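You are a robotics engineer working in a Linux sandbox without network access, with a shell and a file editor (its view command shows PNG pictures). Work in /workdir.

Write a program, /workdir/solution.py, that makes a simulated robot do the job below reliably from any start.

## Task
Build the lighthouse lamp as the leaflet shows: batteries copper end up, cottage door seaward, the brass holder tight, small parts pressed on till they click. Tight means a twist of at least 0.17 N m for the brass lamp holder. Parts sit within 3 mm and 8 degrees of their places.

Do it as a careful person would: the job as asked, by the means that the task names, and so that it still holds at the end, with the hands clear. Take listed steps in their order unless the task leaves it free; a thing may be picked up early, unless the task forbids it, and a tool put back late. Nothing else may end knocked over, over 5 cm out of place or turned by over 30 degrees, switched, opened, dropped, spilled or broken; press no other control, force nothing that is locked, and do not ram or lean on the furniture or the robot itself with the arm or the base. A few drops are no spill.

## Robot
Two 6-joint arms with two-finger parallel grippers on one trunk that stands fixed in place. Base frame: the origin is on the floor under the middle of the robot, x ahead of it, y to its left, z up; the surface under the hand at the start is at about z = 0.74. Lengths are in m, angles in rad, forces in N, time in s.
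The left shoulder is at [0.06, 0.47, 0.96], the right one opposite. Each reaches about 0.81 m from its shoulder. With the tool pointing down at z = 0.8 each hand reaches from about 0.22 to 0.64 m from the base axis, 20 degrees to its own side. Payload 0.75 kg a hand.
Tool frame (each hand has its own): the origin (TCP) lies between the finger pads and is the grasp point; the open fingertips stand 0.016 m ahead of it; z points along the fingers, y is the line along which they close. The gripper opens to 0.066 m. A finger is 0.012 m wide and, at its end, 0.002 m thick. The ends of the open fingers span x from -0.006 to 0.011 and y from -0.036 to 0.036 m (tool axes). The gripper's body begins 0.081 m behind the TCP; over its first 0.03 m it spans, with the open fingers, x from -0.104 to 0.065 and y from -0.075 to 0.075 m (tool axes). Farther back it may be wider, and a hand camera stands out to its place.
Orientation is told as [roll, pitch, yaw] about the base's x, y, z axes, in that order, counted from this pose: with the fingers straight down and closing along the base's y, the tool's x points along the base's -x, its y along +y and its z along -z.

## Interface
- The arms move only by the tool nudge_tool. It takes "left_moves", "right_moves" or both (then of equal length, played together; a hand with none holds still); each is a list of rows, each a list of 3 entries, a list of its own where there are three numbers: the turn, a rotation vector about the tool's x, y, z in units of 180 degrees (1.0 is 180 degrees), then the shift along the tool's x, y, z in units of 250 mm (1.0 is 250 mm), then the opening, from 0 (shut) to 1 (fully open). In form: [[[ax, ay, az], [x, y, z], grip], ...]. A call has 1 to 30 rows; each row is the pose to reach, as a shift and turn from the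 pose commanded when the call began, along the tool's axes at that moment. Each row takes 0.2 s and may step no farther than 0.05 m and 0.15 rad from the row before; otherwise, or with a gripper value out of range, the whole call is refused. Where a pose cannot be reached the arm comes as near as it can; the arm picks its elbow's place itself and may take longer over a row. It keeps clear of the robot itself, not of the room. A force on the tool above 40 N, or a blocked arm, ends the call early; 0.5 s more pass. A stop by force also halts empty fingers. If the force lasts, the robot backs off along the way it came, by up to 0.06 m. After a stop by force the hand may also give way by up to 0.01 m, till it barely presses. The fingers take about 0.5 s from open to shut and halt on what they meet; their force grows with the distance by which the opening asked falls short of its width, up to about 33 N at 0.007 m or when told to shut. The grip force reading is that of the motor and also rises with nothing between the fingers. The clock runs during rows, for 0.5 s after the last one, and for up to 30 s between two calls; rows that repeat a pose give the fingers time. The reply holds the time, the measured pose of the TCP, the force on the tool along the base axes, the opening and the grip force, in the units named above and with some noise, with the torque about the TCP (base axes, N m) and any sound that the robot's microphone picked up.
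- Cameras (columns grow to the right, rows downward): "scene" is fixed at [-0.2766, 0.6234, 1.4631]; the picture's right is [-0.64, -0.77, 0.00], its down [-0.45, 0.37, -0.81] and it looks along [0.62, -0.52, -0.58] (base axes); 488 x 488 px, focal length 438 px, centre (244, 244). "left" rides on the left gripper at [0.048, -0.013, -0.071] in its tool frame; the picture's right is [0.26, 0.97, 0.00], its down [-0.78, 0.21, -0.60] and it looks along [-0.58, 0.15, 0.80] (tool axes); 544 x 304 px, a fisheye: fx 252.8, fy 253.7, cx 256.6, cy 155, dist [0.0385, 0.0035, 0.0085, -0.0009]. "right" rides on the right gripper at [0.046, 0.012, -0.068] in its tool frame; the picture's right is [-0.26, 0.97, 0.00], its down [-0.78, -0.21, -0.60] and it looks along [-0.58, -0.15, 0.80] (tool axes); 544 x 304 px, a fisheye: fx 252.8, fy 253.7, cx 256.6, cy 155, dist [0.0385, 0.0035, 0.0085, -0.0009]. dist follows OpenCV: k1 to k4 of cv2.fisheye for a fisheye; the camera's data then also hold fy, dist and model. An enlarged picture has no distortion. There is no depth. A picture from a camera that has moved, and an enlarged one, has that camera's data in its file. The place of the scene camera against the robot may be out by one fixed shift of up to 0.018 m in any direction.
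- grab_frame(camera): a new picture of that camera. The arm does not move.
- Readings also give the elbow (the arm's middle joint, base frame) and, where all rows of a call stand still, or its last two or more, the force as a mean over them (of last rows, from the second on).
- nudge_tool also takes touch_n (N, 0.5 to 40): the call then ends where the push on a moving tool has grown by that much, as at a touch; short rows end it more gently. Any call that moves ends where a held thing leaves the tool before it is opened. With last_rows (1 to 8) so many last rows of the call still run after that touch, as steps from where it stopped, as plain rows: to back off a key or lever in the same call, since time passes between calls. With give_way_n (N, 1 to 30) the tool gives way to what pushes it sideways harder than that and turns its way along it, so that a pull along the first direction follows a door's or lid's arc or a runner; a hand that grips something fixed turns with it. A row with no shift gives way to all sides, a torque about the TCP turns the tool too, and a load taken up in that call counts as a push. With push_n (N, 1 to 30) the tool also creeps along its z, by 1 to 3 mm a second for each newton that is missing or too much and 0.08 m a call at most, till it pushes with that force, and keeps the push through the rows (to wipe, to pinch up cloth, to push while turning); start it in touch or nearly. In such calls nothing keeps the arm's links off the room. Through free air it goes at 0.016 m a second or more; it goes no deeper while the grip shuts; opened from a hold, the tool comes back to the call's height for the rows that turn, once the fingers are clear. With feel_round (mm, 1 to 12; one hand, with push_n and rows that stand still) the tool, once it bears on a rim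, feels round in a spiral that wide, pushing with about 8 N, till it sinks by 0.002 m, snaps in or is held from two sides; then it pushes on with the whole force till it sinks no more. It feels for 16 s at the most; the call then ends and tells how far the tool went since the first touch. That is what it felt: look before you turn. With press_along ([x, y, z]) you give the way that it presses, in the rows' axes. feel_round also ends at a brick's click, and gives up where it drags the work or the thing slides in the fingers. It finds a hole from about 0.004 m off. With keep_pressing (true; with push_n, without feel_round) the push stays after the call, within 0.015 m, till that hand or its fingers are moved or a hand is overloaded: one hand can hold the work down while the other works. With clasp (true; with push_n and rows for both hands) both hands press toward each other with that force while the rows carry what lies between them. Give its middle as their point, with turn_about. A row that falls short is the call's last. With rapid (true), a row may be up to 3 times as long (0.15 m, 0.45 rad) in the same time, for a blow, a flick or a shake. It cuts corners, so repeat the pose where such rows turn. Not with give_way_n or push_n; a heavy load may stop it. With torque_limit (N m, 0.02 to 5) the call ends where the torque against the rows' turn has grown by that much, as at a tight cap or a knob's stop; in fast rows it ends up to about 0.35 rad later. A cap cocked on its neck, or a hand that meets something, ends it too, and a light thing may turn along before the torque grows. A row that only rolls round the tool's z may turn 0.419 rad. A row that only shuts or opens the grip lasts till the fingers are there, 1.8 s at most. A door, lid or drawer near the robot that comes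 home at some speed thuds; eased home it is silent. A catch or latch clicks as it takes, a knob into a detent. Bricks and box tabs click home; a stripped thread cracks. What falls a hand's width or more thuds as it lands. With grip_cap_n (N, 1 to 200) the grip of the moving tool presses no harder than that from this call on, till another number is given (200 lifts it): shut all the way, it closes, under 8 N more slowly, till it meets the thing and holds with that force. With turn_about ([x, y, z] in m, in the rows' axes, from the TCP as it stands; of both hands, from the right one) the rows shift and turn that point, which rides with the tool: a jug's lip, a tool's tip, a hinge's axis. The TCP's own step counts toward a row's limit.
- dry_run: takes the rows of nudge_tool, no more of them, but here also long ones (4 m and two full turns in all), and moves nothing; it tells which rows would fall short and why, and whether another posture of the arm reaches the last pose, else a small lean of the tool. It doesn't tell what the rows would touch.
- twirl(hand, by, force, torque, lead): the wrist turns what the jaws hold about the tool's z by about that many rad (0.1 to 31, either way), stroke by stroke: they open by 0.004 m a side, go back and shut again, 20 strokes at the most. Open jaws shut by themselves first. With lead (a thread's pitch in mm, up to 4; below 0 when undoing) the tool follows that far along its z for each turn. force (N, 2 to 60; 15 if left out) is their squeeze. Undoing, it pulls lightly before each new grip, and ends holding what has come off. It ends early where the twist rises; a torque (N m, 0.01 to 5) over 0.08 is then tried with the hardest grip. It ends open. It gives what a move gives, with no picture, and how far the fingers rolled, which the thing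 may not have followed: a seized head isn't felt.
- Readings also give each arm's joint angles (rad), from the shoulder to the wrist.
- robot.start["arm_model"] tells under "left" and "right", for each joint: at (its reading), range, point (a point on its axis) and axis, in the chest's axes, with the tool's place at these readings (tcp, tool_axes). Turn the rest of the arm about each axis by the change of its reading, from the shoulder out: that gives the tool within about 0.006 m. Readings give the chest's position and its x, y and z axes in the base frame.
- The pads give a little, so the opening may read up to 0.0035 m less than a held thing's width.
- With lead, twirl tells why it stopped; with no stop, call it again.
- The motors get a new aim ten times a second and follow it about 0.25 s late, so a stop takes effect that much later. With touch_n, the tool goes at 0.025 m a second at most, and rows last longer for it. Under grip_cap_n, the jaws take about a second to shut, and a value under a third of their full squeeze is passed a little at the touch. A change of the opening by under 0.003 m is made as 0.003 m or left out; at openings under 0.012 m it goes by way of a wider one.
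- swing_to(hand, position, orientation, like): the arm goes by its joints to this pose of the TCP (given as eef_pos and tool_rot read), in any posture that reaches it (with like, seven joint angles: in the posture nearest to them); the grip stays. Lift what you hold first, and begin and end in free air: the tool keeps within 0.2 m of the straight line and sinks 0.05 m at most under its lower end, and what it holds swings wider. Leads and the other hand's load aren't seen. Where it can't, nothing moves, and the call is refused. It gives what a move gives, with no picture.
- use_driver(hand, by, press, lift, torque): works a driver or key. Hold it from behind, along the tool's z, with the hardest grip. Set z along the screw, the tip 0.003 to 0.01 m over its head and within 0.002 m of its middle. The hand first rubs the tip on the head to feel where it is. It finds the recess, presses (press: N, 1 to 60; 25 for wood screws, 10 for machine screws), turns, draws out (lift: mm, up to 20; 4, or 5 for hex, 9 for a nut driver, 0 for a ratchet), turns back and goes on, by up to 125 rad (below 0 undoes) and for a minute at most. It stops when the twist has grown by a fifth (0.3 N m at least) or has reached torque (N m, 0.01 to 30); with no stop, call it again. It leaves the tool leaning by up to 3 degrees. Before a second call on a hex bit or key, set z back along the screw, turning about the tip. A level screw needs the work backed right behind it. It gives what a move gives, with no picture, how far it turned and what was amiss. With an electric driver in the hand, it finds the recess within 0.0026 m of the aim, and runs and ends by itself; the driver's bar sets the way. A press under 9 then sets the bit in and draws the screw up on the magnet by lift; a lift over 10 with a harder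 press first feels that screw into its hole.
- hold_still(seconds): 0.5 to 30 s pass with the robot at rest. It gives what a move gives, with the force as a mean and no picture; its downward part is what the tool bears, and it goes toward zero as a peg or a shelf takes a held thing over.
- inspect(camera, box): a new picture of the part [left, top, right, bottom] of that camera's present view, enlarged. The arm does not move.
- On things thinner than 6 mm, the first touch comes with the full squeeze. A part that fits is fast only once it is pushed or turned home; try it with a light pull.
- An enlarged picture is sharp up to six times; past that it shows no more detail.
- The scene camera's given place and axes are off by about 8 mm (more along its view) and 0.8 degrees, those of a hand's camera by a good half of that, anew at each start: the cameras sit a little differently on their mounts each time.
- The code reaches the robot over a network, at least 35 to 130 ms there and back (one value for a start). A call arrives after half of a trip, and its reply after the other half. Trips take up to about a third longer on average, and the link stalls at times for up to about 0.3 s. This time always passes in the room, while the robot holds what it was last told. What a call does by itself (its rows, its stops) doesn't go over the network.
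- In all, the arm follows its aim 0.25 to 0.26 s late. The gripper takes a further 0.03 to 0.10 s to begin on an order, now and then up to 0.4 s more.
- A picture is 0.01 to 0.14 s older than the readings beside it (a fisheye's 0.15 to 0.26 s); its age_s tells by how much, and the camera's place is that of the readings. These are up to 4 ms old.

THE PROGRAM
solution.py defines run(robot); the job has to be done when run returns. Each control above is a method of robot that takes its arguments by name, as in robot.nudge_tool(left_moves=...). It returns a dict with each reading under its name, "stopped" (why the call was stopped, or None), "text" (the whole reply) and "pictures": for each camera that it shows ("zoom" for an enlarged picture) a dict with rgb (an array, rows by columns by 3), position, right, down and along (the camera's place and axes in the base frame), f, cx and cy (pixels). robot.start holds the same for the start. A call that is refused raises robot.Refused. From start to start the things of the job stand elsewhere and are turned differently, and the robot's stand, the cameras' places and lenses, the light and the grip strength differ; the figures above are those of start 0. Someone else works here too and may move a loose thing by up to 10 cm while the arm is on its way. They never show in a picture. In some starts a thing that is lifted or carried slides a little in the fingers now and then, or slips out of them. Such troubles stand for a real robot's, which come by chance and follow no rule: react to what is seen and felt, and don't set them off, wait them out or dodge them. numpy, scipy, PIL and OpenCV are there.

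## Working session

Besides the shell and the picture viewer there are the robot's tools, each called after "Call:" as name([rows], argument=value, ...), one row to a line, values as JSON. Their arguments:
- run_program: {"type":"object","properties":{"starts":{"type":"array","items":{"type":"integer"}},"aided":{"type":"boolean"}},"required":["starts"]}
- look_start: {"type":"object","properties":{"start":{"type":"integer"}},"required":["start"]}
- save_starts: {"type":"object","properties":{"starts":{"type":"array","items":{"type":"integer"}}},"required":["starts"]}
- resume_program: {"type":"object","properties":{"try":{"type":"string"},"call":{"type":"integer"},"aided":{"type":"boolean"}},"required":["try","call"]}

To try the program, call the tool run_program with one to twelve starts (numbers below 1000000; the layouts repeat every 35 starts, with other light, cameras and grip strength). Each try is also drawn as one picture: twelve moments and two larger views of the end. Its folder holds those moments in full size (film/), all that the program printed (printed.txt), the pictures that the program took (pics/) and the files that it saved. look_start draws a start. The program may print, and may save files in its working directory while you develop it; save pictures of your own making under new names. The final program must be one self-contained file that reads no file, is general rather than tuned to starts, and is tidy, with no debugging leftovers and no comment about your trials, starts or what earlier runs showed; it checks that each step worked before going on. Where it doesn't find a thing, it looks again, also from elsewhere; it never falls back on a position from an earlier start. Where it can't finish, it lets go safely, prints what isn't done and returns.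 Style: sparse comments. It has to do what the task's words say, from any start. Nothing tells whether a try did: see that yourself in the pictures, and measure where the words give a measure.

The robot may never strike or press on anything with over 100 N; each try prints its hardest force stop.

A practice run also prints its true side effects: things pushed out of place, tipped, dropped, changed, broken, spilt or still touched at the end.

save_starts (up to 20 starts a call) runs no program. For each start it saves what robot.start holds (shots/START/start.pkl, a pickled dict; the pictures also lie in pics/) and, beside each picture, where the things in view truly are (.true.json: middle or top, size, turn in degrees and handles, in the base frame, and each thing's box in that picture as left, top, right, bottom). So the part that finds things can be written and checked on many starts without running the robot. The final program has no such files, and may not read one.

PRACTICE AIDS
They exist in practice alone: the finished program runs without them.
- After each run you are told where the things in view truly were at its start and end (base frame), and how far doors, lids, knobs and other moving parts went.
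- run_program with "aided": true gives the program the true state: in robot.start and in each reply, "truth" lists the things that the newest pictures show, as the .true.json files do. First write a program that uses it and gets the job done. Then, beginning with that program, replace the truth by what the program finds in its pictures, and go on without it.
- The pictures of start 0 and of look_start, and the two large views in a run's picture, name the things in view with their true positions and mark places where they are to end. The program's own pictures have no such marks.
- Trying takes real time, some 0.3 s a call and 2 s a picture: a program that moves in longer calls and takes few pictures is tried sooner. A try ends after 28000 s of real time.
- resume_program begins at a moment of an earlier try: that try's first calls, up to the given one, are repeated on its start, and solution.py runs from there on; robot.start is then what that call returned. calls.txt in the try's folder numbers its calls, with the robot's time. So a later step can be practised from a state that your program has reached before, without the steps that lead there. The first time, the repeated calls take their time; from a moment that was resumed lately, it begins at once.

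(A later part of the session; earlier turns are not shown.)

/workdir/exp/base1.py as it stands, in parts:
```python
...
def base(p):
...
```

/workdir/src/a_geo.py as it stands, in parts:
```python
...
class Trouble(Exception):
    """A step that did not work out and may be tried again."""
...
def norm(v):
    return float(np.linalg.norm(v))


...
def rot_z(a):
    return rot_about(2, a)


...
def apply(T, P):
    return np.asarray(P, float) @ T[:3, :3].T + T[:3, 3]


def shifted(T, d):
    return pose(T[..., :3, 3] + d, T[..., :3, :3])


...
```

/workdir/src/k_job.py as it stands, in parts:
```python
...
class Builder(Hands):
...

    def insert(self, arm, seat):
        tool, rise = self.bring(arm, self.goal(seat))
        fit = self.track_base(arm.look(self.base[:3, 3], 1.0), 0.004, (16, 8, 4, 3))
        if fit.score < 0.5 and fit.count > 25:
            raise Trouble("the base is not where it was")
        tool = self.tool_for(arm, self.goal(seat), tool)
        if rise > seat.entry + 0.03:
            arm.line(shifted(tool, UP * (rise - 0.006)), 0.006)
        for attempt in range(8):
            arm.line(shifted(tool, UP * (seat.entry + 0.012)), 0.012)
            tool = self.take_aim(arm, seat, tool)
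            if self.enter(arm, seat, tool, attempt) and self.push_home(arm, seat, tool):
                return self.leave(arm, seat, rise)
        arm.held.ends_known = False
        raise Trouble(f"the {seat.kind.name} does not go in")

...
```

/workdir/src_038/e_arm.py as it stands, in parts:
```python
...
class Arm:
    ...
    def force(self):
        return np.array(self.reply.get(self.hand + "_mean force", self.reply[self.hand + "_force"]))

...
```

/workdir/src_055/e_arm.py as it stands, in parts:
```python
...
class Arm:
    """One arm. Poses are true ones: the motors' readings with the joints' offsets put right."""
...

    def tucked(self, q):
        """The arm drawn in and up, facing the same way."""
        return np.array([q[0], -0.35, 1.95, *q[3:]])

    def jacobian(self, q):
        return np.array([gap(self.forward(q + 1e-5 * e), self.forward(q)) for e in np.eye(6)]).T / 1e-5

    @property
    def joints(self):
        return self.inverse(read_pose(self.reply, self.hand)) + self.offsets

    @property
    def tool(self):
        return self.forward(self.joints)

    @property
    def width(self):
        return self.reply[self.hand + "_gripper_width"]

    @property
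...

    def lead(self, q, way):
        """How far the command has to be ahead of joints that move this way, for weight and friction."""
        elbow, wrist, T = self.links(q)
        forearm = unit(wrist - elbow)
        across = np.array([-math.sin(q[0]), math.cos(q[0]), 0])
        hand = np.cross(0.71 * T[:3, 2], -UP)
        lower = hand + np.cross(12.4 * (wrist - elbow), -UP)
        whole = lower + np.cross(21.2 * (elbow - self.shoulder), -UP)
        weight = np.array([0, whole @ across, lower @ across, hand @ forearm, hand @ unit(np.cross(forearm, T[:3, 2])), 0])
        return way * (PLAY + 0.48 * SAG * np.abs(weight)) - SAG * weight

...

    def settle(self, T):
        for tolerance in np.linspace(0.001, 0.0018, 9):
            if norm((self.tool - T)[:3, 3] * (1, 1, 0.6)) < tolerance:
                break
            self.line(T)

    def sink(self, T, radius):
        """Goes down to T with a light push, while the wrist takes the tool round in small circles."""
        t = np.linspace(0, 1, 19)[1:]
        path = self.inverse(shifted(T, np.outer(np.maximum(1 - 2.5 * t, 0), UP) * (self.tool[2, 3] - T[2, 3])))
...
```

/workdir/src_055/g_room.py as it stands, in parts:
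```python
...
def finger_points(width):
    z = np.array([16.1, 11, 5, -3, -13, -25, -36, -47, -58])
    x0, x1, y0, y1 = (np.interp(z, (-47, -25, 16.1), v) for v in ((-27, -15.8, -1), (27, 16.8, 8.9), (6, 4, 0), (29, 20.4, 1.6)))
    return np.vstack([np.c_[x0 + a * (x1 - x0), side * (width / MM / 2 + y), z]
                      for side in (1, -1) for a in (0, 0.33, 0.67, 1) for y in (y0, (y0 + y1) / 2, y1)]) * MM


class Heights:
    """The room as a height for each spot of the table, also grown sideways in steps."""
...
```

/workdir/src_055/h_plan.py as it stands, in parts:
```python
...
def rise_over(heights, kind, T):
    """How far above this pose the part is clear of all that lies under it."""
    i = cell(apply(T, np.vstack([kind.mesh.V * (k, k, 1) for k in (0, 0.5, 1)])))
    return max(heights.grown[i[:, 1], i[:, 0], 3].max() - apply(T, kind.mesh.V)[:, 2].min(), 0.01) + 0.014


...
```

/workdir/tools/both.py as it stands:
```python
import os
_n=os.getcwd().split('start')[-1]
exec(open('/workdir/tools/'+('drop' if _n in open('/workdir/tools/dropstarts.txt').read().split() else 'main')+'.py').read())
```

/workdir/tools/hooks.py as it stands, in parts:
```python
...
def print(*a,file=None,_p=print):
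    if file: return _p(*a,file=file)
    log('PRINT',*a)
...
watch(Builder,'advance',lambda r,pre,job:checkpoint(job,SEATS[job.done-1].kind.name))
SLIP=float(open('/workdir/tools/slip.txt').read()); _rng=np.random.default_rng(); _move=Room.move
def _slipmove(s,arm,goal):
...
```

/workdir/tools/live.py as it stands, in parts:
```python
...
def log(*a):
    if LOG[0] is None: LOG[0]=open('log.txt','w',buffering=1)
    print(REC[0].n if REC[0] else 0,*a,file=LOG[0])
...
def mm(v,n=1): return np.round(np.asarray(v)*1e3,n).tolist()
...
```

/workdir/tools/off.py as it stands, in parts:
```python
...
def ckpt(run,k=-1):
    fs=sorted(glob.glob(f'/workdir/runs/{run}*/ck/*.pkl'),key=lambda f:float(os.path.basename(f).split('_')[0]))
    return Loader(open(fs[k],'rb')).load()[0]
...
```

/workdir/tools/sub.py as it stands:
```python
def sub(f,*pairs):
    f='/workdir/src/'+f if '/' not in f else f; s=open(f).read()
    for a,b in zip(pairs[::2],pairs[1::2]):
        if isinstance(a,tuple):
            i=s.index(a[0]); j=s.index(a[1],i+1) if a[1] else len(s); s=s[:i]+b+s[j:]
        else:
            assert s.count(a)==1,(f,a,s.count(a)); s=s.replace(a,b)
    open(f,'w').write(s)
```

```bash
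cd /workdir && python3 - <<'E'
import sys; sys.path.insert(0,'tools')
from sub import sub
sub('e_arm.py','''    def settle(self, T):
        for tolerance in np.linspace(0.001, 0.0018, 9):
            if norm((self.tool - T)[:3, 3] * (1, 1, 0.6)) < tolerance:
                break
            self.line(T)
''','''    def settle(self, T):
        """Brings the tool close to T, or to just above what it touches down on."""
        for tolerance in np.linspace(0.001, 0.0018, 9):
            if self.touches:
                T, self.bias = shifted(T, UP * (max(self.tool[2, 3] - T[2, 3], 0) + 0.0005)), np.zeros(6)
            elif norm((self.tool - T)[:3, 3] * (1, 1, 0.6)) < tolerance:
                break
            self.line(T)
''','''    def lead(self, q, way):''','''    @property
    def touches(self):
        return self.reply.get(self.hand + "_mean force", self.reply[self.hand + "_force"])[2] > 6

    def lead(self, q, way):''')
sub('k_job.py','''        if rise > seat.entry + 0.03:
            arm.line(shifted(tool, UP * (rise - 0.006)), 0.006)
''','''        if rise > seat.entry + 0.03:
            self.thread(arm, shifted(tool, UP * (rise - 0.014)))
''','''    def insert(self, arm, seat):''','''    def thread(self, arm, tool):
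        """Takes a part down over the rod's tip, which its foot is level with at this pose of the tool."""
        for attempt in range(4):
            aim = shifted(tool, rot_z(2.1 * attempt)[0] * 0.003 * (attempt > 0))
            arm.line(shifted(aim, UP * 0.004), 0.006)
            arm.settle(shifted(aim, UP * 0.002))
            arm.line(shifted(aim, -UP * 0.013), 0.003, learn=False)
            if not arm.touches and arm.tool[2, 3] < aim[2, 3] - 0.009:
                return
        raise Trouble(f"the {arm.held.kind.name} does not go over the rod")

    def insert(self, arm, seat):''')
E
cat >> tools/hooks.py <<'E'
_settle=Arm.settle
def _set(a,T):
    line=a.line
    def l(U,*x,**k):
        log('      settle',mm((a.tool-T)[:3,3]),a.force.round().tolist(),'tips',mm(apply(a.tool,finger_points(a.width))[:,2].min()-TABLE)) if a.force[2]>3 else 0; line(U,*x,**k)
    a.line=l
    try: _settle(a,T)
    finally: del a.line
Arm.settle=_set
E
python3 tools/build.py; cp tools/both.py solution.py; grep -n "rise" runs/055_start51/log.txt | head -3; python3 - <<'E'
import sys; sys.path.insert(0,'/workdir/tools')
from off import *
j=ckpt('055_start51',0)
for s in SEATS:
    g=j.base@s.T; H=Heights(j.ground,[(BASE,j.base)]+[(o.kind.mesh,j.base@o.T) for o in SEATS[:SEATS.index(s)]]); r=rise_over(H,s.kind,g); print(s.kind.name,round(r*1e3),r>s.entry+.03, mm(g[2,3]+r-.014-TABLE))
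E
```

```text
2025 lines, longest 157
battery 30 False 38.0
battery 64 True 72.0
battery 64 True 72.0
buoy 24 False 32.0
boat 24 False 32.0
cottage 64 True 72.0
roof 24 False 83.3
chimney 24 False 112.7
ring 59 146 True 160.4
ring 55 124 True 160.4
ring 51 102 True 160.4
ring 47 80 True 160.4
ring 43 58 True 160.4
gallery 36 False 160.4
holder 24 False 164.0
bulb 24 False 178.0
glass 62 True 197.8
dome 24 False 207.0
finial 24 False 237.0
```

```bash
cd /workdir && python3 - <<'E'
import sys; sys.path.insert(0,'tools')
from sub import sub
sub('k_job.py','''"""Takes a part down over the rod's tip, which its foot is level with at this pose of the tool."""''','''"""Lines a part up and eases it past the top of what stands at its seat; at this pose of the tool its foot is level with that."""''',
'''raise Trouble(f"the {arm.held.kind.name} does not go over the rod")''','''raise Trouble(f"the {arm.held.kind.name} catches on its way down")''')
E
python3 tools/build.py; cmp solution.py tools/both.py
```

```text
2025 lines, longest 157
```

Call:
run_program(starts=[59,65,68,69,70,71,72,73,74])

```text
start 59: the program ran to its end; ended at 1567 s after 863 calls; force stops 0; side effects: none; picture: runs/060_start59/film.png
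truly, at the start (base frame, m): tower ring middle [0.556, -0.001, 0.754], turned -87.0 degrees; tower ring middle [0.382, 0.35, 0.754], turned -118.0 degrees; tower ring middle [0.372, 0.195, 0.754], turned 83.0 degrees; tower ring middle [0.57, 0.101, 0.754], turned -93.0 degrees; tower ring middle [0.266, 0.2, 0.754], turned -72.0 degrees; night light battery middle [0.646, -0.279, 0.765], turned 14.0 degrees; night light battery middle [0.356, -0.215, 0.765], turned -171.0 degrees; night light battery middle [0.516, -0.129, 0.765], turned 18.0 degrees; lighthouse gallery middle [0.283, 0.313, 0.749], turned 61.0 degrees; lantern glass middle [0.435, 0.435, 0.767], turned -156.0 degrees; lantern dome middle [0.56, 0.225, 0.759], turned -166.0 degrees; toy cottage middle [0.272, -0.136, 0.769], turned 178.0 degrees; cottage roof middle [0.328, -0.403, 0.758], turned -66.0 degrees; brass lamp holder middle [0.238, 0.142, 0.751], turned 134.0 degrees; night light bulb middle [0.569, -0.138, 0.748], turned 93.0 degrees; brass finial middle [0.424, -0.283, 0.747], turned 28.0 degrees
truly, at the end (base frame, m): tower ring middle [0.434, 0.057, 0.782], turned -145.0 degrees; tower ring middle [0.435, 0.057, 0.804], turned 36.0 degrees; tower ring middle [0.435, 0.056, 0.826], turned -2.0 degrees; tower ring middle [0.435, 0.057, 0.848], turned -170.0 degrees; tower ring middle [0.435, 0.056, 0.87], turned 73.0 degrees; night light battery middle [0.435, -0.046, 0.787], turned -173.0 degrees; lighthouse gallery middle [0.434, 0.057, 0.887], turned -175.0 degrees; lantern glass middle [0.434, 0.057, 0.917], turned -41.0 degrees; lantern dome middle [0.435, 0.057, 0.956], turned -164.0 degrees; toy cottage middle [0.435, -0.046, 0.791], turned -92.0 degrees; cottage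 roof middle [0.435, -0.046, 0.832], turned -92.0 degrees; brass lamp holder middle [0.433, 0.057, 0.901], turned -98.0 degrees; brass finial middle [0.435, 0.057, 0.977], turned -169.0 degrees; toy buoy middle [0.368, 0.015, 0.777], turned -171.0 degrees; chimney pot middle [0.435, -0.046, 0.853], turned 122.0 degrees; toy boat middle [0.369, -0.047, 0.773], turned 89.0 degrees

start 65: the program ran to its end; ended at 1648 s after 915 calls; force stops 0; side effects: none; picture: runs/060_start65/film.png
truly, at the start (base frame, m): tower ring middle [0.524, 0.173, 0.754], turned -121.0 degrees; tower ring middle [0.594, 0.062, 0.754], turned 55.0 degrees; tower ring middle [0.408, 0.385, 0.754], turned -87.0 degrees; tower ring middle [0.612, 0.152, 0.754], turned -55.0 degrees; tower ring middle [0.543, 0.253, 0.754], turned -89.0 degrees; night light battery middle [0.5, -0.509, 0.765], turned 36.0 degrees; night light battery middle [0.49, -0.35, 0.765], turned -103.0 degrees; night light battery middle [0.573, -0.123, 0.765], turned -36.0 degrees; lighthouse gallery middle [0.667, 0.241, 0.749], turned -73.0 degrees; lantern glass middle [0.552, 0.327, 0.767], turned -154.0 degrees; lantern dome middle [0.325, 0.183, 0.759], turned 171.0 degrees; toy cottage middle [0.717, -0.371, 0.769], turned -92.0 degrees; cottage roof middle [0.444, -0.441, 0.758], turned 174.0 degrees; brass lamp holder middle [0.385, 0.246, 0.751], turned 7.0 degrees; night light bulb middle [0.614, -0.127, 0.748], turned 57.0 degrees; brass finial middle [0.387, 0.133, 0.747], turned -21.0 degrees
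truly, at the end (base frame, m): tower ring middle [0.473, 0.01, 0.782], turned 112.0 degrees; tower ring middle [0.472, 0.011, 0.804], turned 48.0 degrees; tower ring middle [0.473, 0.01, 0.826], turned -68.0 degrees; tower ring middle [0.472, 0.01, 0.848], turned -68.0 degrees; tower ring middle [0.473, 0.011, 0.87], turned 169.0 degrees; night light battery middle [0.485, -0.092, 0.787], turned 37.0 degrees; lighthouse gallery middle [0.474, 0.011, 0.887], turned -107.0 degrees; lantern glass middle [0.473, 0.011, 0.917], turned 86.0 degrees; lantern dome middle [0.473, 0.012, 0.956], turned -86.0 degrees; toy cottage middle [0.485, -0.091, 0.791], turned -86.0 degrees; cottage roof middle [0.485, -0.09, 0.832], turned -86.0 degrees; brass lamp holder middle [0.474, 0.01, 0.901], turned 100.0 degrees; night light bulb middle [0.474, 0.01, 0.919], turned -148.0 degrees; brass finial middle [0.473, 0.012, 0.977], turned -157.0 degrees; toy buoy middle [0.413, -0.038, 0.777], turned -32.0 degrees; chimney pot middle [0.485, -0.09, 0.853], turned -175.0 degrees

start 68: the program ran to its end; ended at 1726 s after 947 calls; force stops 0; side effects: none; picture: runs/060_start68/film.png
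truly, at the start (base frame, m): tower ring middle [0.399, 0.351, 0.754], turned 145.0 degrees; tower ring middle [0.436, 0.205, 0.754], turned 89.0 degrees; tower ring middle [0.518, 0.398, 0.754], turned -163.0 degrees; tower ring middle [0.612, 0.257, 0.754], turned 53.0 degrees; tower ring middle [0.307, -0.029, 0.754], turned -131.0 degrees; night light battery middle [0.526, -0.391, 0.765], turned -92.0 degrees; night light battery middle [0.318, -0.097, 0.765], turned -157.0 degrees; night light battery middle [0.455, -0.119, 0.765], turned 173.0 degrees; lighthouse gallery middle [0.3, 0.339, 0.749], turned -64.0 degrees; lantern glass middle [0.535, 0.215, 0.767], turned 90.0 degrees; lantern dome middle [0.441, 0.501, 0.759], turned 174.0 degrees; toy cottage middle [0.69, -0.26, 0.769], turned -156.0 degrees; cottage roof middle [0.394, -0.385, 0.758], turned 78.0 degrees; brass lamp holder middle [0.609, 0.008, 0.751], turned -167.0 degrees; night light bulb middle [0.555, -0.045, 0.748], turned 19.0 degrees; brass finial middle [0.458, -0.241, 0.747], turned -153.0 degrees
truly, at the end (base frame, m): tower ring middle [0.473, 0.11, 0.782], turned -21.0 degrees; tower ring middle [0.472, 0.11, 0.804], turned 59.0 degrees; tower ring middle [0.471, 0.111, 0.826], turned -151.0 degrees; tower ring middle [0.471, 0.11, 0.848], turned 47.0 degrees; tower ring middle [0.472, 0.11, 0.87], turned -105.0 degrees; night light battery middle [0.484, -0.014, 0.787], turned -139.0 degrees; night light battery middle [0.483, 0.008, 0.787], turned 109.0 degrees; night light battery middle [0.481, 0.03, 0.787], turned 102.0 degrees; lighthouse gallery middle [0.473, 0.11, 0.887], turned 141.0 degrees; lantern glass middle [0.472, 0.11, 0.917], turned -35.0 degrees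; lantern dome middle [0.472, 0.111, 0.956], turned -4.0 degrees; toy cottage middle [0.482, 0.008, 0.791], turned -88.0 degrees; cottage roof middle [0.482, 0.008, 0.832], turned -88.0 degrees; brass finial middle [0.472, 0.111, 0.977], turned -113.0 degrees; toy buoy middle [0.411, 0.063, 0.777], turned 127.0 degrees; chimney pot middle [0.482, 0.008, 0.853], turned -175.0 degrees

start 69: the program ran to its end; ended at 1506 s after 858 calls; force stops 0; side effects: none; picture: runs/060_start69/film.png
truly, at the start (base frame, m): tower ring middle [0.385, 0.244, 0.754], turned 126.0 degrees; tower ring middle [0.282, -0.111, 0.754], turned 57.0 degrees; tower ring middle [0.601, 0.383, 0.754], turned -164.0 degrees; tower ring middle [0.58, 0.146, 0.754], turned 67.0 degrees; tower ring middle [0.295, 0.171, 0.754], turned 136.0 degrees; night light battery middle [0.266, -0.259, 0.765], turned 54.0 degrees; night light battery middle [0.349, -0.048, 0.765], turned 131.0 degrees; night light battery middle [0.487, -0.263, 0.765], turned -32.0 degrees; lighthouse gallery middle [0.586, 0.516, 0.749], turned 54.0 degrees; lantern glass middle [0.578, 0.243, 0.767], turned -13.0 degrees; lantern dome middle [0.299, 0.395, 0.759], turned 0.0 degrees; toy cottage middle [0.649, -0.111, 0.769], turned -113.0 degrees; cottage roof middle [0.689, -0.369, 0.758], turned 59.0 degrees; brass lamp holder middle [0.587, 0.065, 0.751], turned 132.0 degrees; night light bulb middle [0.337, -0.364, 0.748], turned -50.0 degrees; brass finial middle [0.335, -0.009, 0.747], turned -105.0 degrees
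truly, at the end (base frame, m): tower ring middle [0.477, 0.065, 0.782], turned 160.0 degrees; tower ring middle [0.476, 0.065, 0.804], turned 80.0 degrees; tower ring middle [0.476, 0.066, 0.826], turned -70.0 degrees; tower ring middle [0.476, 0.067, 0.848], turned 38.0 degrees; tower ring middle [0.476, 0.066, 0.87], turned -89.0 degrees; night light battery middle [0.491, -0.058, 0.787], turned -19.0 degrees; night light battery middle [0.488, -0.014, 0.787], turned -135.0 degrees; lighthouse gallery middle [0.476, 0.066, 0.887], turned -54.0 degrees; lantern glass middle [0.476, 0.066, 0.917], turned -90.0 degrees; lantern dome middle [0.476, 0.066, 0.956], turned 87.0 degrees; toy cottage middle [0.49, -0.036, 0.791], turned -86.0 degrees; cottage roof middle [0.489, -0.036, 0.832], turned 94.0 degrees; brass lamp holder middle [0.477, 0.064, 0.901], turned 171.0 degrees; night light bulb middle [0.477, 0.064, 0.919], turned -84.0 degrees; brass finial middle [0.476, 0.066, 0.977], turned -88.0 degrees; toy buoy middle [0.416, 0.016, 0.777], turned 104.0 degrees

start 70: the program ran to its end; ended at 1624 s after 901 calls; force stops 0; side effects: none; picture: runs/060_start70/film.png
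truly, at the start (base frame, m): tower ring middle [0.523, 0.376, 0.754], turned -83.0 degrees; tower ring middle [0.283, 0.185, 0.754], turned 31.0 degrees; tower ring middle [0.354, 0.348, 0.754], turned 92.0 degrees; tower ring middle [0.501, 0.159, 0.754], turned -146.0 degrees; tower ring middle [0.236, 0.086, 0.754], turned -160.0 degrees; night light battery middle [0.607, -0.371, 0.765], turned 108.0 degrees; night light battery middle [0.328, -0.273, 0.765], turned -161.0 degrees; night light battery middle [0.52, 0.044, 0.765], turned -2.0 degrees; lighthouse gallery middle [0.493, 0.46, 0.749], turned 179.0 degrees; lantern glass middle [0.328, 0.485, 0.767], turned 140.0 degrees; lantern dome middle [0.408, 0.157, 0.759], turned -170.0 degrees; toy cottage middle [0.259, -0.026, 0.769], turned 169.0 degrees; cottage roof middle [0.299, -0.183, 0.758], turned -147.0 degrees; brass lamp holder middle [0.396, 0.224, 0.751], turned 55.0 degrees; night light bulb middle [0.307, 0.042, 0.748], turned -53.0 degrees; brass finial middle [0.214, -0.184, 0.747], turned -176.0 degrees
truly, at the end (base frame, m): tower ring middle [0.433, 0.059, 0.782], turned 110.0 degrees; tower ring middle [0.433, 0.06, 0.804], turned 58.0 degrees; tower ring middle [0.433, 0.061, 0.826], turned 90.0 degrees; tower ring middle [0.433, 0.061, 0.848], turned -139.0 degrees; tower ring middle [0.433, 0.06, 0.87], turned 26.0 degrees; night light battery middle [0.437, -0.021, 0.787], turned -28.0 degrees; lighthouse gallery middle [0.433, 0.06, 0.887], turned 17.0 degrees; lantern glass middle [0.432, 0.061, 0.917], turned -38.0 degrees; lantern dome middle [0.433, 0.061, 0.956], turned -102.0 degrees; toy cottage middle [0.437, -0.044, 0.791], turned -90.0 degrees; cottage roof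 middle [0.437, -0.044, 0.832], turned -90.0 degrees; brass lamp holder middle [0.432, 0.059, 0.901], turned -101.0 degrees; night light bulb middle [0.432, 0.059, 0.919], turned 58.0 degrees; brass finial middle [0.433, 0.061, 0.977], turned -152.0 degrees; toy buoy middle [0.368, 0.016, 0.777], turned 92.0 degrees; chimney pot middle [0.437, -0.044, 0.853], turned -71.0 degrees

start 71: the program ran to its end; ended at 1864 s after 1008 calls; force stops 0; side effects: none; picture: runs/060_start71/film.png
truly, at the start (base frame, m): tower ring middle [0.583, 0.26, 0.754], turned -14.0 degrees; tower ring middle [0.236, 0.2, 0.754], turned -34.0 degrees; tower ring middle [0.499, 0.581, 0.754], turned -4.0 degrees; tower ring middle [0.327, 0.309, 0.754], turned 2.0 degrees; tower ring middle [0.398, 0.539, 0.754], turned 44.0 degrees; night light battery middle [0.228, -0.027, 0.765], turned -49.0 degrees; night light battery middle [0.481, -0.005, 0.765], turned -42.0 degrees; night light battery middle [0.323, -0.021, 0.765], turned -134.0 degrees; lighthouse gallery middle [0.31, 0.521, 0.749], turned 133.0 degrees; lantern glass middle [0.55, 0.441, 0.767], turned 35.0 degrees; lantern dome middle [0.355, 0.395, 0.759], turned -51.0 degrees; toy cottage middle [0.313, -0.096, 0.769], turned -102.0 degrees; cottage roof middle [0.415, -0.208, 0.758], turned 3.0 degrees; brass lamp holder middle [0.517, 0.239, 0.751], turned -80.0 degrees; night light bulb middle [0.538, -0.004, 0.748], turned 164.0 degrees; brass finial middle [0.512, 0.101, 0.747], turned -48.0 degrees
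truly, at the end (base frame, m): tower ring middle [0.426, 0.213, 0.782], turned -71.0 degrees; tower ring middle [0.425, 0.213, 0.804], turned -5.0 degrees; tower ring middle [0.425, 0.214, 0.826], turned 126.0 degrees; tower ring middle [0.424, 0.214, 0.848], turned -134.0 degrees; tower ring middle [0.425, 0.214, 0.87], turned 143.0 degrees; night light battery middle [0.436, 0.133, 0.787], turned 63.0 degrees; night light battery middle [0.438, 0.111, 0.787], turned -130.0 degrees; lighthouse gallery middle [0.426, 0.213, 0.887], turned 146.0 degrees; lantern glass middle [0.425, 0.213, 0.917], turned -110.0 degrees; lantern dome middle [0.425, 0.214, 0.956], turned 167.0 degrees; toy cottage middle [0.438, 0.111, 0.791], turned -87.0 degrees; cottage roof middle [0.438, 0.112, 0.832], turned -87.0 degrees; brass lamp holder middle [0.426, 0.212, 0.901], turned 81.0 degrees; night light bulb middle [0.426, 0.212, 0.919], turned -126.0 degrees; brass finial middle [0.425, 0.214, 0.977], turned 168.0 degrees; toy buoy middle [0.365, 0.164, 0.777], turned -145.0 degrees

start 72: the program ran to its end; ended at 1560 s after 893 calls; force stops 0; side effects: none; picture: runs/060_start72/film.png
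truly, at the start (base frame, m): tower ring middle [0.404, 0.139, 0.754], turned 101.0 degrees; tower ring middle [0.29, 0.115, 0.754], turned -61.0 degrees; tower ring middle [0.564, 0.233, 0.754], turned 18.0 degrees; tower ring middle [0.38, 0.271, 0.754], turned 68.0 degrees; tower ring middle [0.311, 0.381, 0.754], turned -51.0 degrees; night light battery middle [0.437, -0.521, 0.765], turned -3.0 degrees; night light battery middle [0.565, -0.101, 0.765], turned -65.0 degrees; night light battery middle [0.565, -0.056, 0.765], turned 116.0 degrees; lighthouse gallery middle [0.557, 0.413, 0.749], turned -99.0 degrees; lantern glass middle [0.47, 0.233, 0.767], turned 100.0 degrees; lantern dome middle [0.267, 0.238, 0.759], turned 149.0 degrees; toy cottage middle [0.436, -0.265, 0.769], turned -52.0 degrees; cottage roof middle [0.435, -0.372, 0.758], turned -157.0 degrees; brass lamp holder middle [0.563, 0.035, 0.751], turned 26.0 degrees; night light bulb middle [0.615, -0.282, 0.748], turned -161.0 degrees; brass finial middle [0.633, 0.026, 0.747], turned -32.0 degrees
truly, at the end (base frame, m): tower ring middle [0.477, 0.011, 0.782], turned -40.0 degrees; tower ring middle [0.477, 0.012, 0.804], turned 6.0 degrees; tower ring middle [0.476, 0.012, 0.826], turned 29.0 degrees; tower ring middle [0.476, 0.012, 0.848], turned 171.0 degrees; tower ring middle [0.477, 0.012, 0.87], turned 41.0 degrees; lighthouse gallery middle [0.477, 0.012, 0.887], turned -44.0 degrees; lantern glass middle [0.476, 0.013, 0.917], turned -12.0 degrees; lantern dome middle [0.476, 0.013, 0.956], turned -115.0 degrees; toy cottage middle [0.488, -0.09, 0.791], turned -87.0 degrees; cottage roof middle [0.488, -0.089, 0.832], turned -87.0 degrees; brass lamp holder middle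 [0.478, 0.011, 0.901], turned 16.0 degrees; brass finial middle [0.476, 0.013, 0.977], turned 166.0 degrees; toy buoy middle [0.416, -0.036, 0.777], turned -169.0 degrees; chimney pot middle [0.488, -0.089, 0.853], turned -107.0 degrees; toy boat middle [0.422, -0.098, 0.773], turned 92.0 degrees

start 73: the program ran to its end; ended at 1600 s after 907 calls; force stops 0; side effects: none; picture: runs/060_start73/film.png
truly, at the start (base frame, m): tower ring middle [0.581, 0.473, 0.754], turned 10.0 degrees; tower ring middle [0.342, 0.079, 0.754], turned 121.0 degrees; tower ring middle [0.618, 0.22, 0.754], turned -27.0 degrees; tower ring middle [0.669, 0.423, 0.754], turned -165.0 degrees; tower ring middle [0.327, 0.304, 0.754], turned -72.0 degrees; night light battery middle [0.748, -0.244, 0.765], turned -48.0 degrees; night light battery middle [0.637, -0.063, 0.765], turned 180.0 degrees; night light battery middle [0.759, -0.337, 0.765], turned -140.0 degrees; lighthouse gallery middle [0.424, 0.389, 0.749], turned -14.0 degrees; lantern glass middle [0.542, 0.249, 0.767], turned 94.0 degrees; lantern dome middle [0.407, 0.196, 0.759], turned -126.0 degrees; toy cottage middle [0.342, -0.311, 0.769], turned 30.0 degrees; cottage roof middle [0.501, -0.396, 0.758], turned -49.0 degrees; brass lamp holder middle [0.576, 0.377, 0.751], turned 170.0 degrees; night light bulb middle [0.604, -0.005, 0.748], turned 6.0 degrees; brass finial middle [0.349, -0.009, 0.747], turned -147.0 degrees
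truly, at the end (base frame, m): tower ring middle [0.522, 0.062, 0.782], turned -8.0 degrees; tower ring middle [0.522, 0.063, 0.804], turned 26.0 degrees; tower ring middle [0.522, 0.063, 0.826], turned -84.0 degrees; tower ring middle [0.522, 0.063, 0.848], turned 163.0 degrees; tower ring middle [0.523, 0.063, 0.87], turned 41.0 degrees; lighthouse gallery middle [0.523, 0.062, 0.887], turned 66.0 degrees; lantern glass middle [0.523, 0.063, 0.917], turned 147.0 degrees; lantern dome middle [0.522, 0.063, 0.956], turned 121.0 degrees; toy cottage middle [0.538, -0.039, 0.791], turned -85.0 degrees; cottage roof middle [0.538, -0.038, 0.832], turned -85.0 degrees; brass lamp holder middle [0.523, 0.061, 0.901], turned -158.0 degrees; brass finial middle [0.522, 0.063, 0.977], turned -93.0 degrees; toy buoy middle [0.463, 0.012, 0.777], turned -130.0 degrees; chimney pot middle [0.538, -0.038, 0.853], turned 18.0 degrees; toy boat middle [0.471, -0.049, 0.773], turned 95.0 degrees

start 74: the program ran to its end; ended at 1679 s after 927 calls; force stops 0; side effects: none; picture: runs/060_start74/film.png
truly, at the start (base frame, m): tower ring middle [0.442, 0.447, 0.754], turned 105.0 degrees; tower ring middle [0.252, 0.418, 0.754], turned -62.0 degrees; tower ring middle [0.248, 0.577, 0.754], turned 8.0 degrees; tower ring middle [0.351, 0.454, 0.754], turned -82.0 degrees; tower ring middle [0.528, 0.288, 0.754], turned 131.0 degrees; night light battery middle [0.239, -0.017, 0.765], turned 141.0 degrees; night light battery middle [0.496, -0.03, 0.765], turned 124.0 degrees; night light battery middle [0.38, -0.067, 0.765], turned 131.0 degrees; lighthouse gallery middle [0.437, 0.276, 0.749], turned -132.0 degrees; lantern glass middle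 [0.683, 0.385, 0.767], turned 111.0 degrees; lantern dome middle [0.226, 0.212, 0.759], turned -49.0 degrees; toy cottage middle [0.578, 0.022, 0.769], turned -35.0 degrees; cottage roof middle [0.375, -0.268, 0.758], turned 22.0 degrees; brass lamp holder middle [0.313, 0.322, 0.751], turned -25.0 degrees; night light bulb middle [0.599, -0.195, 0.748], turned -99.0 degrees; brass finial middle [0.548, 0.204, 0.747], turned -70.0 degrees
truly, at the end (base frame, m): tower ring middle [0.429, 0.158, 0.782], turned 83.0 degrees; tower ring middle [0.429, 0.158, 0.804], turned -142.0 degrees; tower ring middle [0.429, 0.159, 0.826], turned 98.0 degrees; tower ring middle [0.429, 0.159, 0.848], turned -15.0 degrees; tower ring middle [0.43, 0.159, 0.87], turned 122.0 degrees; night light battery middle [0.434, 0.078, 0.787], turned -159.0 degrees; lighthouse gallery middle [0.43, 0.159, 0.887], turned 167.0 degrees; lantern glass middle [0.429, 0.159, 0.917], turned 151.0 degrees; lantern dome middle [0.429, 0.16, 0.956], turned 144.0 degrees; toy cottage middle [0.434, 0.055, 0.791], turned -90.0 degrees; cottage roof middle [0.434, 0.054, 0.832], turned -90.0 degrees; brass lamp holder middle [0.429, 0.158, 0.901], turned 21.0 degrees; night light bulb middle [0.429, 0.158, 0.919], turned -155.0 degrees; brass finial middle [0.429, 0.16, 0.977], turned -174.0 degrees; toy buoy middle [0.365, 0.114, 0.777], turned -65.0 degrees; chimney pot middle [0.434, 0.054, 0.853], turned 172.0 degrees
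```

```bash
cd /workdir; for s in 59 65 68 69 70 71 72 73 74; do echo "== $s"; grep -h "PRINT\|END\|      settle \|pop\|TWIST.*zzz" runs/060_start$s/log.txt | cut -c1-150 | head -24; done
```

```text
== 59
107       settle [0.7, -2.0, -2.1] [-1.0, -2.0, 3.0] tips -0.2
446 PRINT Setback: the ring 51 is not where it was.
863 END [] 2840 s real 134 s cpu 386 MB
== 65
112 PRINT Setback: the buoy was missed.
116 PRINT Setback: the buoy has moved.
135 PRINT Setback: the bulb is not where it was.
915 END [] 2968 s real 141 s cpu 619 MB
== 68
103 PRINT Setback: the buoy has moved.
112       settle [0.4, 0.2, -2.2] [2.0, 2.0, 6.0] tips 0.8
947 END [] 3190 s real 141 s cpu 356 MB
== 69
858 END [] 2919 s real 131 s cpu 378 MB
== 70
321 PRINT Setback: the right arm cannot reach.
366       settle [-1.0, -0.8, -1.5] [-4.0, -2.0, 5.0] tips 1.6
901 END [] 2955 s real 134 s cpu 379 MB
== 71
323 PRINT Setback: the boat is not seen in its place.
379 PRINT Setback: the left arm was held up.
486 PRINT Setback: the roof is not seen in its place.
992    REPLY nudge_tool None heard: pop
993   HOME True 1.1 ['snap', 'pop']
996   SEATED finial 0.9 [-0.6, 0.3, 1.6] [0.7, -0.8, -0.0] ['snap', 'pop']
998   SEATED finial 0.94 [-0.8, 0.1, 3.1] [0.5, -0.2, 0.0] ['snap', 'pop']
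1008 END [] 3312 s real 153 s cpu 378 MB
== 72
219 PRINT Setback: the buoy has moved.
827 PRINT Setback: the left arm was held up.
893 END [] 2976 s real 133 s cpu 373 MB
== 73
106       settle [1.7, -1.9, 0.1] [-4.0, -4.0, 5.0] tips 1.8
107       settle [2.0, -1.7, -0.5] [1.0, 1.0, 7.0] tips 1.3
887    REPLY nudge_tool None heard: pop
888   HOME True 0.7 ['snap', 'pop']
891   SEATED finial 0.95 [-0.2, 0.2, 1.2] [2.3, -0.6, -0.0] ['snap', 'pop']
894   SEATED finial 0.95 [-0.7, -1.3, 2.6] [-0.4, -0.1, 0.0] ['snap', 'pop']
907 END [] 2984 s real 132 s cpu 598 MB
== 74
182 PRINT Setback: the buoy has moved.
426 PRINT Setback: the ring 55 is not where it was.
591 PRINT Setback: the gallery is not seen in its place.
927 END [] 3010 s real 150 s cpu 395 MB
```

```bash
cd /workdir && awk '$1>=99 && $1<=150' runs/060_start65/log.txt | cut -c1-200; echo; awk '$1>=980' runs/060_start71/log.txt | cut -c1-170; echo;  awk '$1>=880 && $1<=905' runs/060_start73/log.txt | cut -c1-170
```

```text
99 CHECKPOINT 0  t 193.4
99 HAUL buoy [572.0, -29.0, 748.0] 110 ('right', 'lean', -23, 'closing', array([ 0.25, -0.7 , -0.67]), 'at', [5.0, -2.0, 11.0], 0.042) 1.2s
103   refit buoy 0.97 [-1.7, 1.0, 0.1] [-0.1, -0.0, 0.0] up [-0.94 -0.   -0.35]
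109     settled after 4 [-0.5, 0.3, -0.1]
112 PRINT Setback: the buoy was missed.
114   base 0.83 679 [-0.2, -0.2, -0.2] [0.0, 0.0, -0.0]
114 HAUL buoy [570.0, -28.0, 748.0] 110 ('right', 'lean', 30, 'closing', array([-0.2 ,  0.81,  0.55]), 'at', [4.0, -2.0, 11.0], 0.042) 0.5s
116   refit buoy 0.94 [13.0, 12.4, -0.2] [0.2, -0.2, -0.7] up [-0.94 -0.   -0.34]
116 PRINT Setback: the buoy has moved.
118   base 0.98 909 [0.3, 0.2, -0.2] [0.1, 0.0, 0.0]
118 HAUL buoy [583.0, -16.0, 748.0] 110 ('right', 'lean', 38, 'closing', array([-0.2 ,  0.82,  0.54]), 'at', [4.0, -2.0, 12.0], 0.042) 0.7s
120   refit buoy 0.91 [0.0, 0.3, -0.3] [0.0, 0.0, 0.0] up [-0.94 -0.   -0.34]
122     settled after 0 [-0.4, 0.0, 0.3]
124     line z 43.3 err [-0.5, 0.4, -1.0] [-0.3, -0.1, -0.1] [8.0, 5.0, -3.0]
124   UNLOAD buoy w 18.9
127     line z 25.6 err [0.1, 1.2, 0.4] [0.1, 0.2, -0.1] [-2.0, -2.0, 1.0]
128     line z 19.6 err [1.0, 1.6, 1.0] [0.1, 0.1, -0.1] [-1.0, -1.0, 2.0]
132   refit buoy 0.94 [3.4, 6.0, 0.2] [-4.6, 8.6, -25.6] up [-0.92 -0.17 -0.35]
132 HAUL bulb [613.0, -124.0, 748.0] 90 ('right', 'lean', -23, 'closing', array([ 0.  , -0.43, -0.91]), 'at', [3.0, -1.0, 15.0], 0.042) 0.3s
135   TROUBLE in confirm : the bulb is not where it was
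135 PRINT Setback: the bulb is not where it was.
137   base 0.95 848 [0.0, -0.1, 0.2] [0.0, -0.0, -0.0]
139   SOUGHT [('bulb', [599.0, -190.0, 748.0], 90, np.float64(0.8))] missing []
139 PLAN battery [572.0, -118.0, 765.0] 1 right lean 16 halt None 0.3s
141   refit battery 0.84 [-2.1, 0.4, -1.7] [-0.4, 1.2, -0.0] up [-0.01  0.    1.  ]
144     settled after 1 [0.2, 0.6, -0.4]
147     line z 62.2 err [-0.5, -0.7, -0.4] [-0.1, 0.3, -0.0] [0.0, 0.0, -3.0]
148   hold 0.83 335 w 12.6 [0.1, 0.4, -1.3] [0.2, -0.2, 0.3] at [4.0, 0.4, 5.9] lean 14
150   hold 0.83 330 w 12.6 [0.2, 0.0, -0.2] [-0.1, 0.3, -0.1] at [4.1, 0.4, 5.7] lean 15

981   hold 0.91 130 w 13.0 [-0.0, 0.0, 0.2] [0.4, 0.5, 0.0] at [3.8, 1.3, 12.6] lean 59
982   base 0.0 0 [0.0, 0.0, 0.0] [0.0, 0.0, 0.0]
983     line z 264.7 err [-0.0, 0.3, 0.1] [0.0, -0.0, 0.2] [0.0, -0.0, 1.0]
984   hold 0.91 130 w 13.0 [-0.0, -0.0, 0.0] [-0.1, -0.1, 0.0] at [3.7, 1.3, 12.7] lean 60
984   base 0.0 0 [0.0, 0.0, 0.0] [0.0, 0.0, 0.0]
985     line z 255.7 err [-0.5, 0.2, 0.2] [0.3, -0.2, 0.2] [0.0, -1.0, 1.0]
986     sink z 248.7 err [0.0, 0.9, -2.4] [0.2, 0.0, -0.0] [1.0, -1.0, 5.0]
986   ENTER 0 True [0.0, 0.9, 1.6] [0.2, 0.0, -0.0] [1.0, -1.0, 5.0]
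987     press 4 z 246.2 err [0.0, 0.7, -0.1] [0.2, 0.0, -0.0] [0.0, -1.0, 8.0] w 13.0
988     press 8 z 246.1 err [-0.1, 0.7, -0.2] [0.0, 0.1, 0.1] [0.0, 1.0, 13.0] w 13.0
989     press 12 z 245.9 err [-0.5, 0.3, -1.1] [-0.3, 0.3, 0.2] [1.0, -1.0, 16.0] w 13.0
990     press 16 z 244.8 err [-0.4, 0.4, -0.8] [-0.5, 0.3, 0.2] [2.0, -1.0, 19.0] w 13.0
991    REPLY nudge_tool None heard: snap
991     press 20 z 243.9 err [-0.1, 0.6, -0.4] [-0.5, 0.4, 0.0] [4.0, -2.0, 25.0] w 13.0
992    REPLY nudge_tool None heard: pop
992     press 1 z 243.5 err [-0.1, -0.6, 0.9] [-0.1, -0.0, -0.1] [0.0, -1.0, 4.0] w 13.0
993   hold 0.86 118 w 13.0 [-1.7, -0.0, 1.1] [-1.0, -0.1, 2.4] at [2.0, 1.3, 13.8] lean 59
993   HOME True 1.1 ['snap', 'pop']
996   SEATED finial 0.9 [-0.6, 0.3, 1.6] [0.7, -0.8, -0.0] ['snap', 'pop']
996   OVER left [ 0.   -0.09 -1.  ]
998   SEATED finial 0.94 [-0.8, 0.1, 3.1] [0.5, -0.2, 0.0] ['snap', 'pop']
1000     settled after 0 [-0.6, 0.1, 1.0]
1002     press 8 0.0 z 264.0 err [1.2, -0.6, -0.1] [-0.4, -0.5, 0.0] [1.0, -1.0, 11.0] w 6.3
1003     press 14 1.4 z 263.9 err [0.1, -0.8, -0.0] [-0.0, -0.0, -0.1] [1.0, -1.0, 16.0] w 6.5
1004    REPLY nudge_tool None heard: snap
1004     press 19 1.9 z 263.9 err [-0.5, 0.2, -0.4] [0.2, 0.3, 0.1] [0.0, 1.0, 21.0] w 6.1
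1005     press 1 z 263.4 err [-0.1, -0.2, 0.1] [-0.1, 0.1, -0.0] [2.0, -1.0, 5.0] w 5.9
1007 CHECKPOINT 19 finial t 1859.7
1008 END [] 3312 s real 153 s cpu 378 MB

880     line z 251.7 err [0.7, 0.4, 2.8] [0.1, -0.4, 0.0] [7.0, 5.0, -0.0]
881     sink z 245.2 err [-0.9, 0.1, -2.5] [0.1, 0.5, 0.1] [-0.0, -1.0, 4.0]
881   ENTER 0 True [-0.9, 0.1, 1.5] [0.1, 0.5, 0.1] [-0.0, -1.0, 4.0]
882     press 4 z 242.7 err [-0.5, -0.0, -0.1] [-0.2, -0.1, 0.3] [-0.0, 0.0, 6.0] w 13.0
883     press 8 z 242.6 err [0.1, 0.1, -0.4] [-0.3, -0.2, 0.1] [3.0, 2.0, 12.0] w 13.0
884     press 12 z 242.1 err [-0.2, -0.3, -0.1] [-0.6, -0.3, 0.3] [-1.0, -0.0, 15.0] w 13.0
885     press 16 z 242.0 err [-0.1, -0.4, -0.1] [-0.6, -0.8, 0.3] [1.0, 1.0, 19.0] w 13.0
886    REPLY nudge_tool None heard: snap
886     press 20 z 241.9 err [-0.0, -0.3, -0.3] [-0.6, -0.7, 0.3] [3.0, 3.0, 22.0] w 13.1
887    REPLY nudge_tool None heard: pop
887     press 1 z 241.6 err [-0.4, 0.2, 1.2] [0.1, -0.1, 0.0] [2.0, 1.0, 5.0] w 13.0
888   hold 0.83 131 w 13.0 [1.5, 0.2, -1.2] [0.3, -8.2, 0.1] at [2.5, -0.1, 11.0] lean 64
888   HOME True 0.7 ['snap', 'pop']
891   SEATED finial 0.95 [-0.2, 0.2, 1.2] [2.3, -0.6, -0.0] ['snap', 'pop']
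891   OVER left [ 0.    0.42 -0.91]
894   SEATED finial 0.95 [-0.7, -1.3, 2.6] [-0.4, -0.1, 0.0] ['snap', 'pop']
900     settled after 4 [1.2, -0.5, 0.8]
902     press 8 0.0 z 261.4 err [-0.9, 1.2, -0.4] [0.5, 0.1, 0.1] [0.0, -0.0, 9.0] w 7.7
903    REPLY nudge_tool None heard: snap
903     press 14 1.4 z 261.0 err [-0.4, 0.8, -1.1] [0.7, 0.1, 0.0] [-1.0, 1.0, 15.0] w 7.8
904     press 1 z 259.9 err [-0.5, 0.2, 0.6] [0.0, 0.0, -0.1] [-2.0, 2.0, 1.0] w 7.0
```

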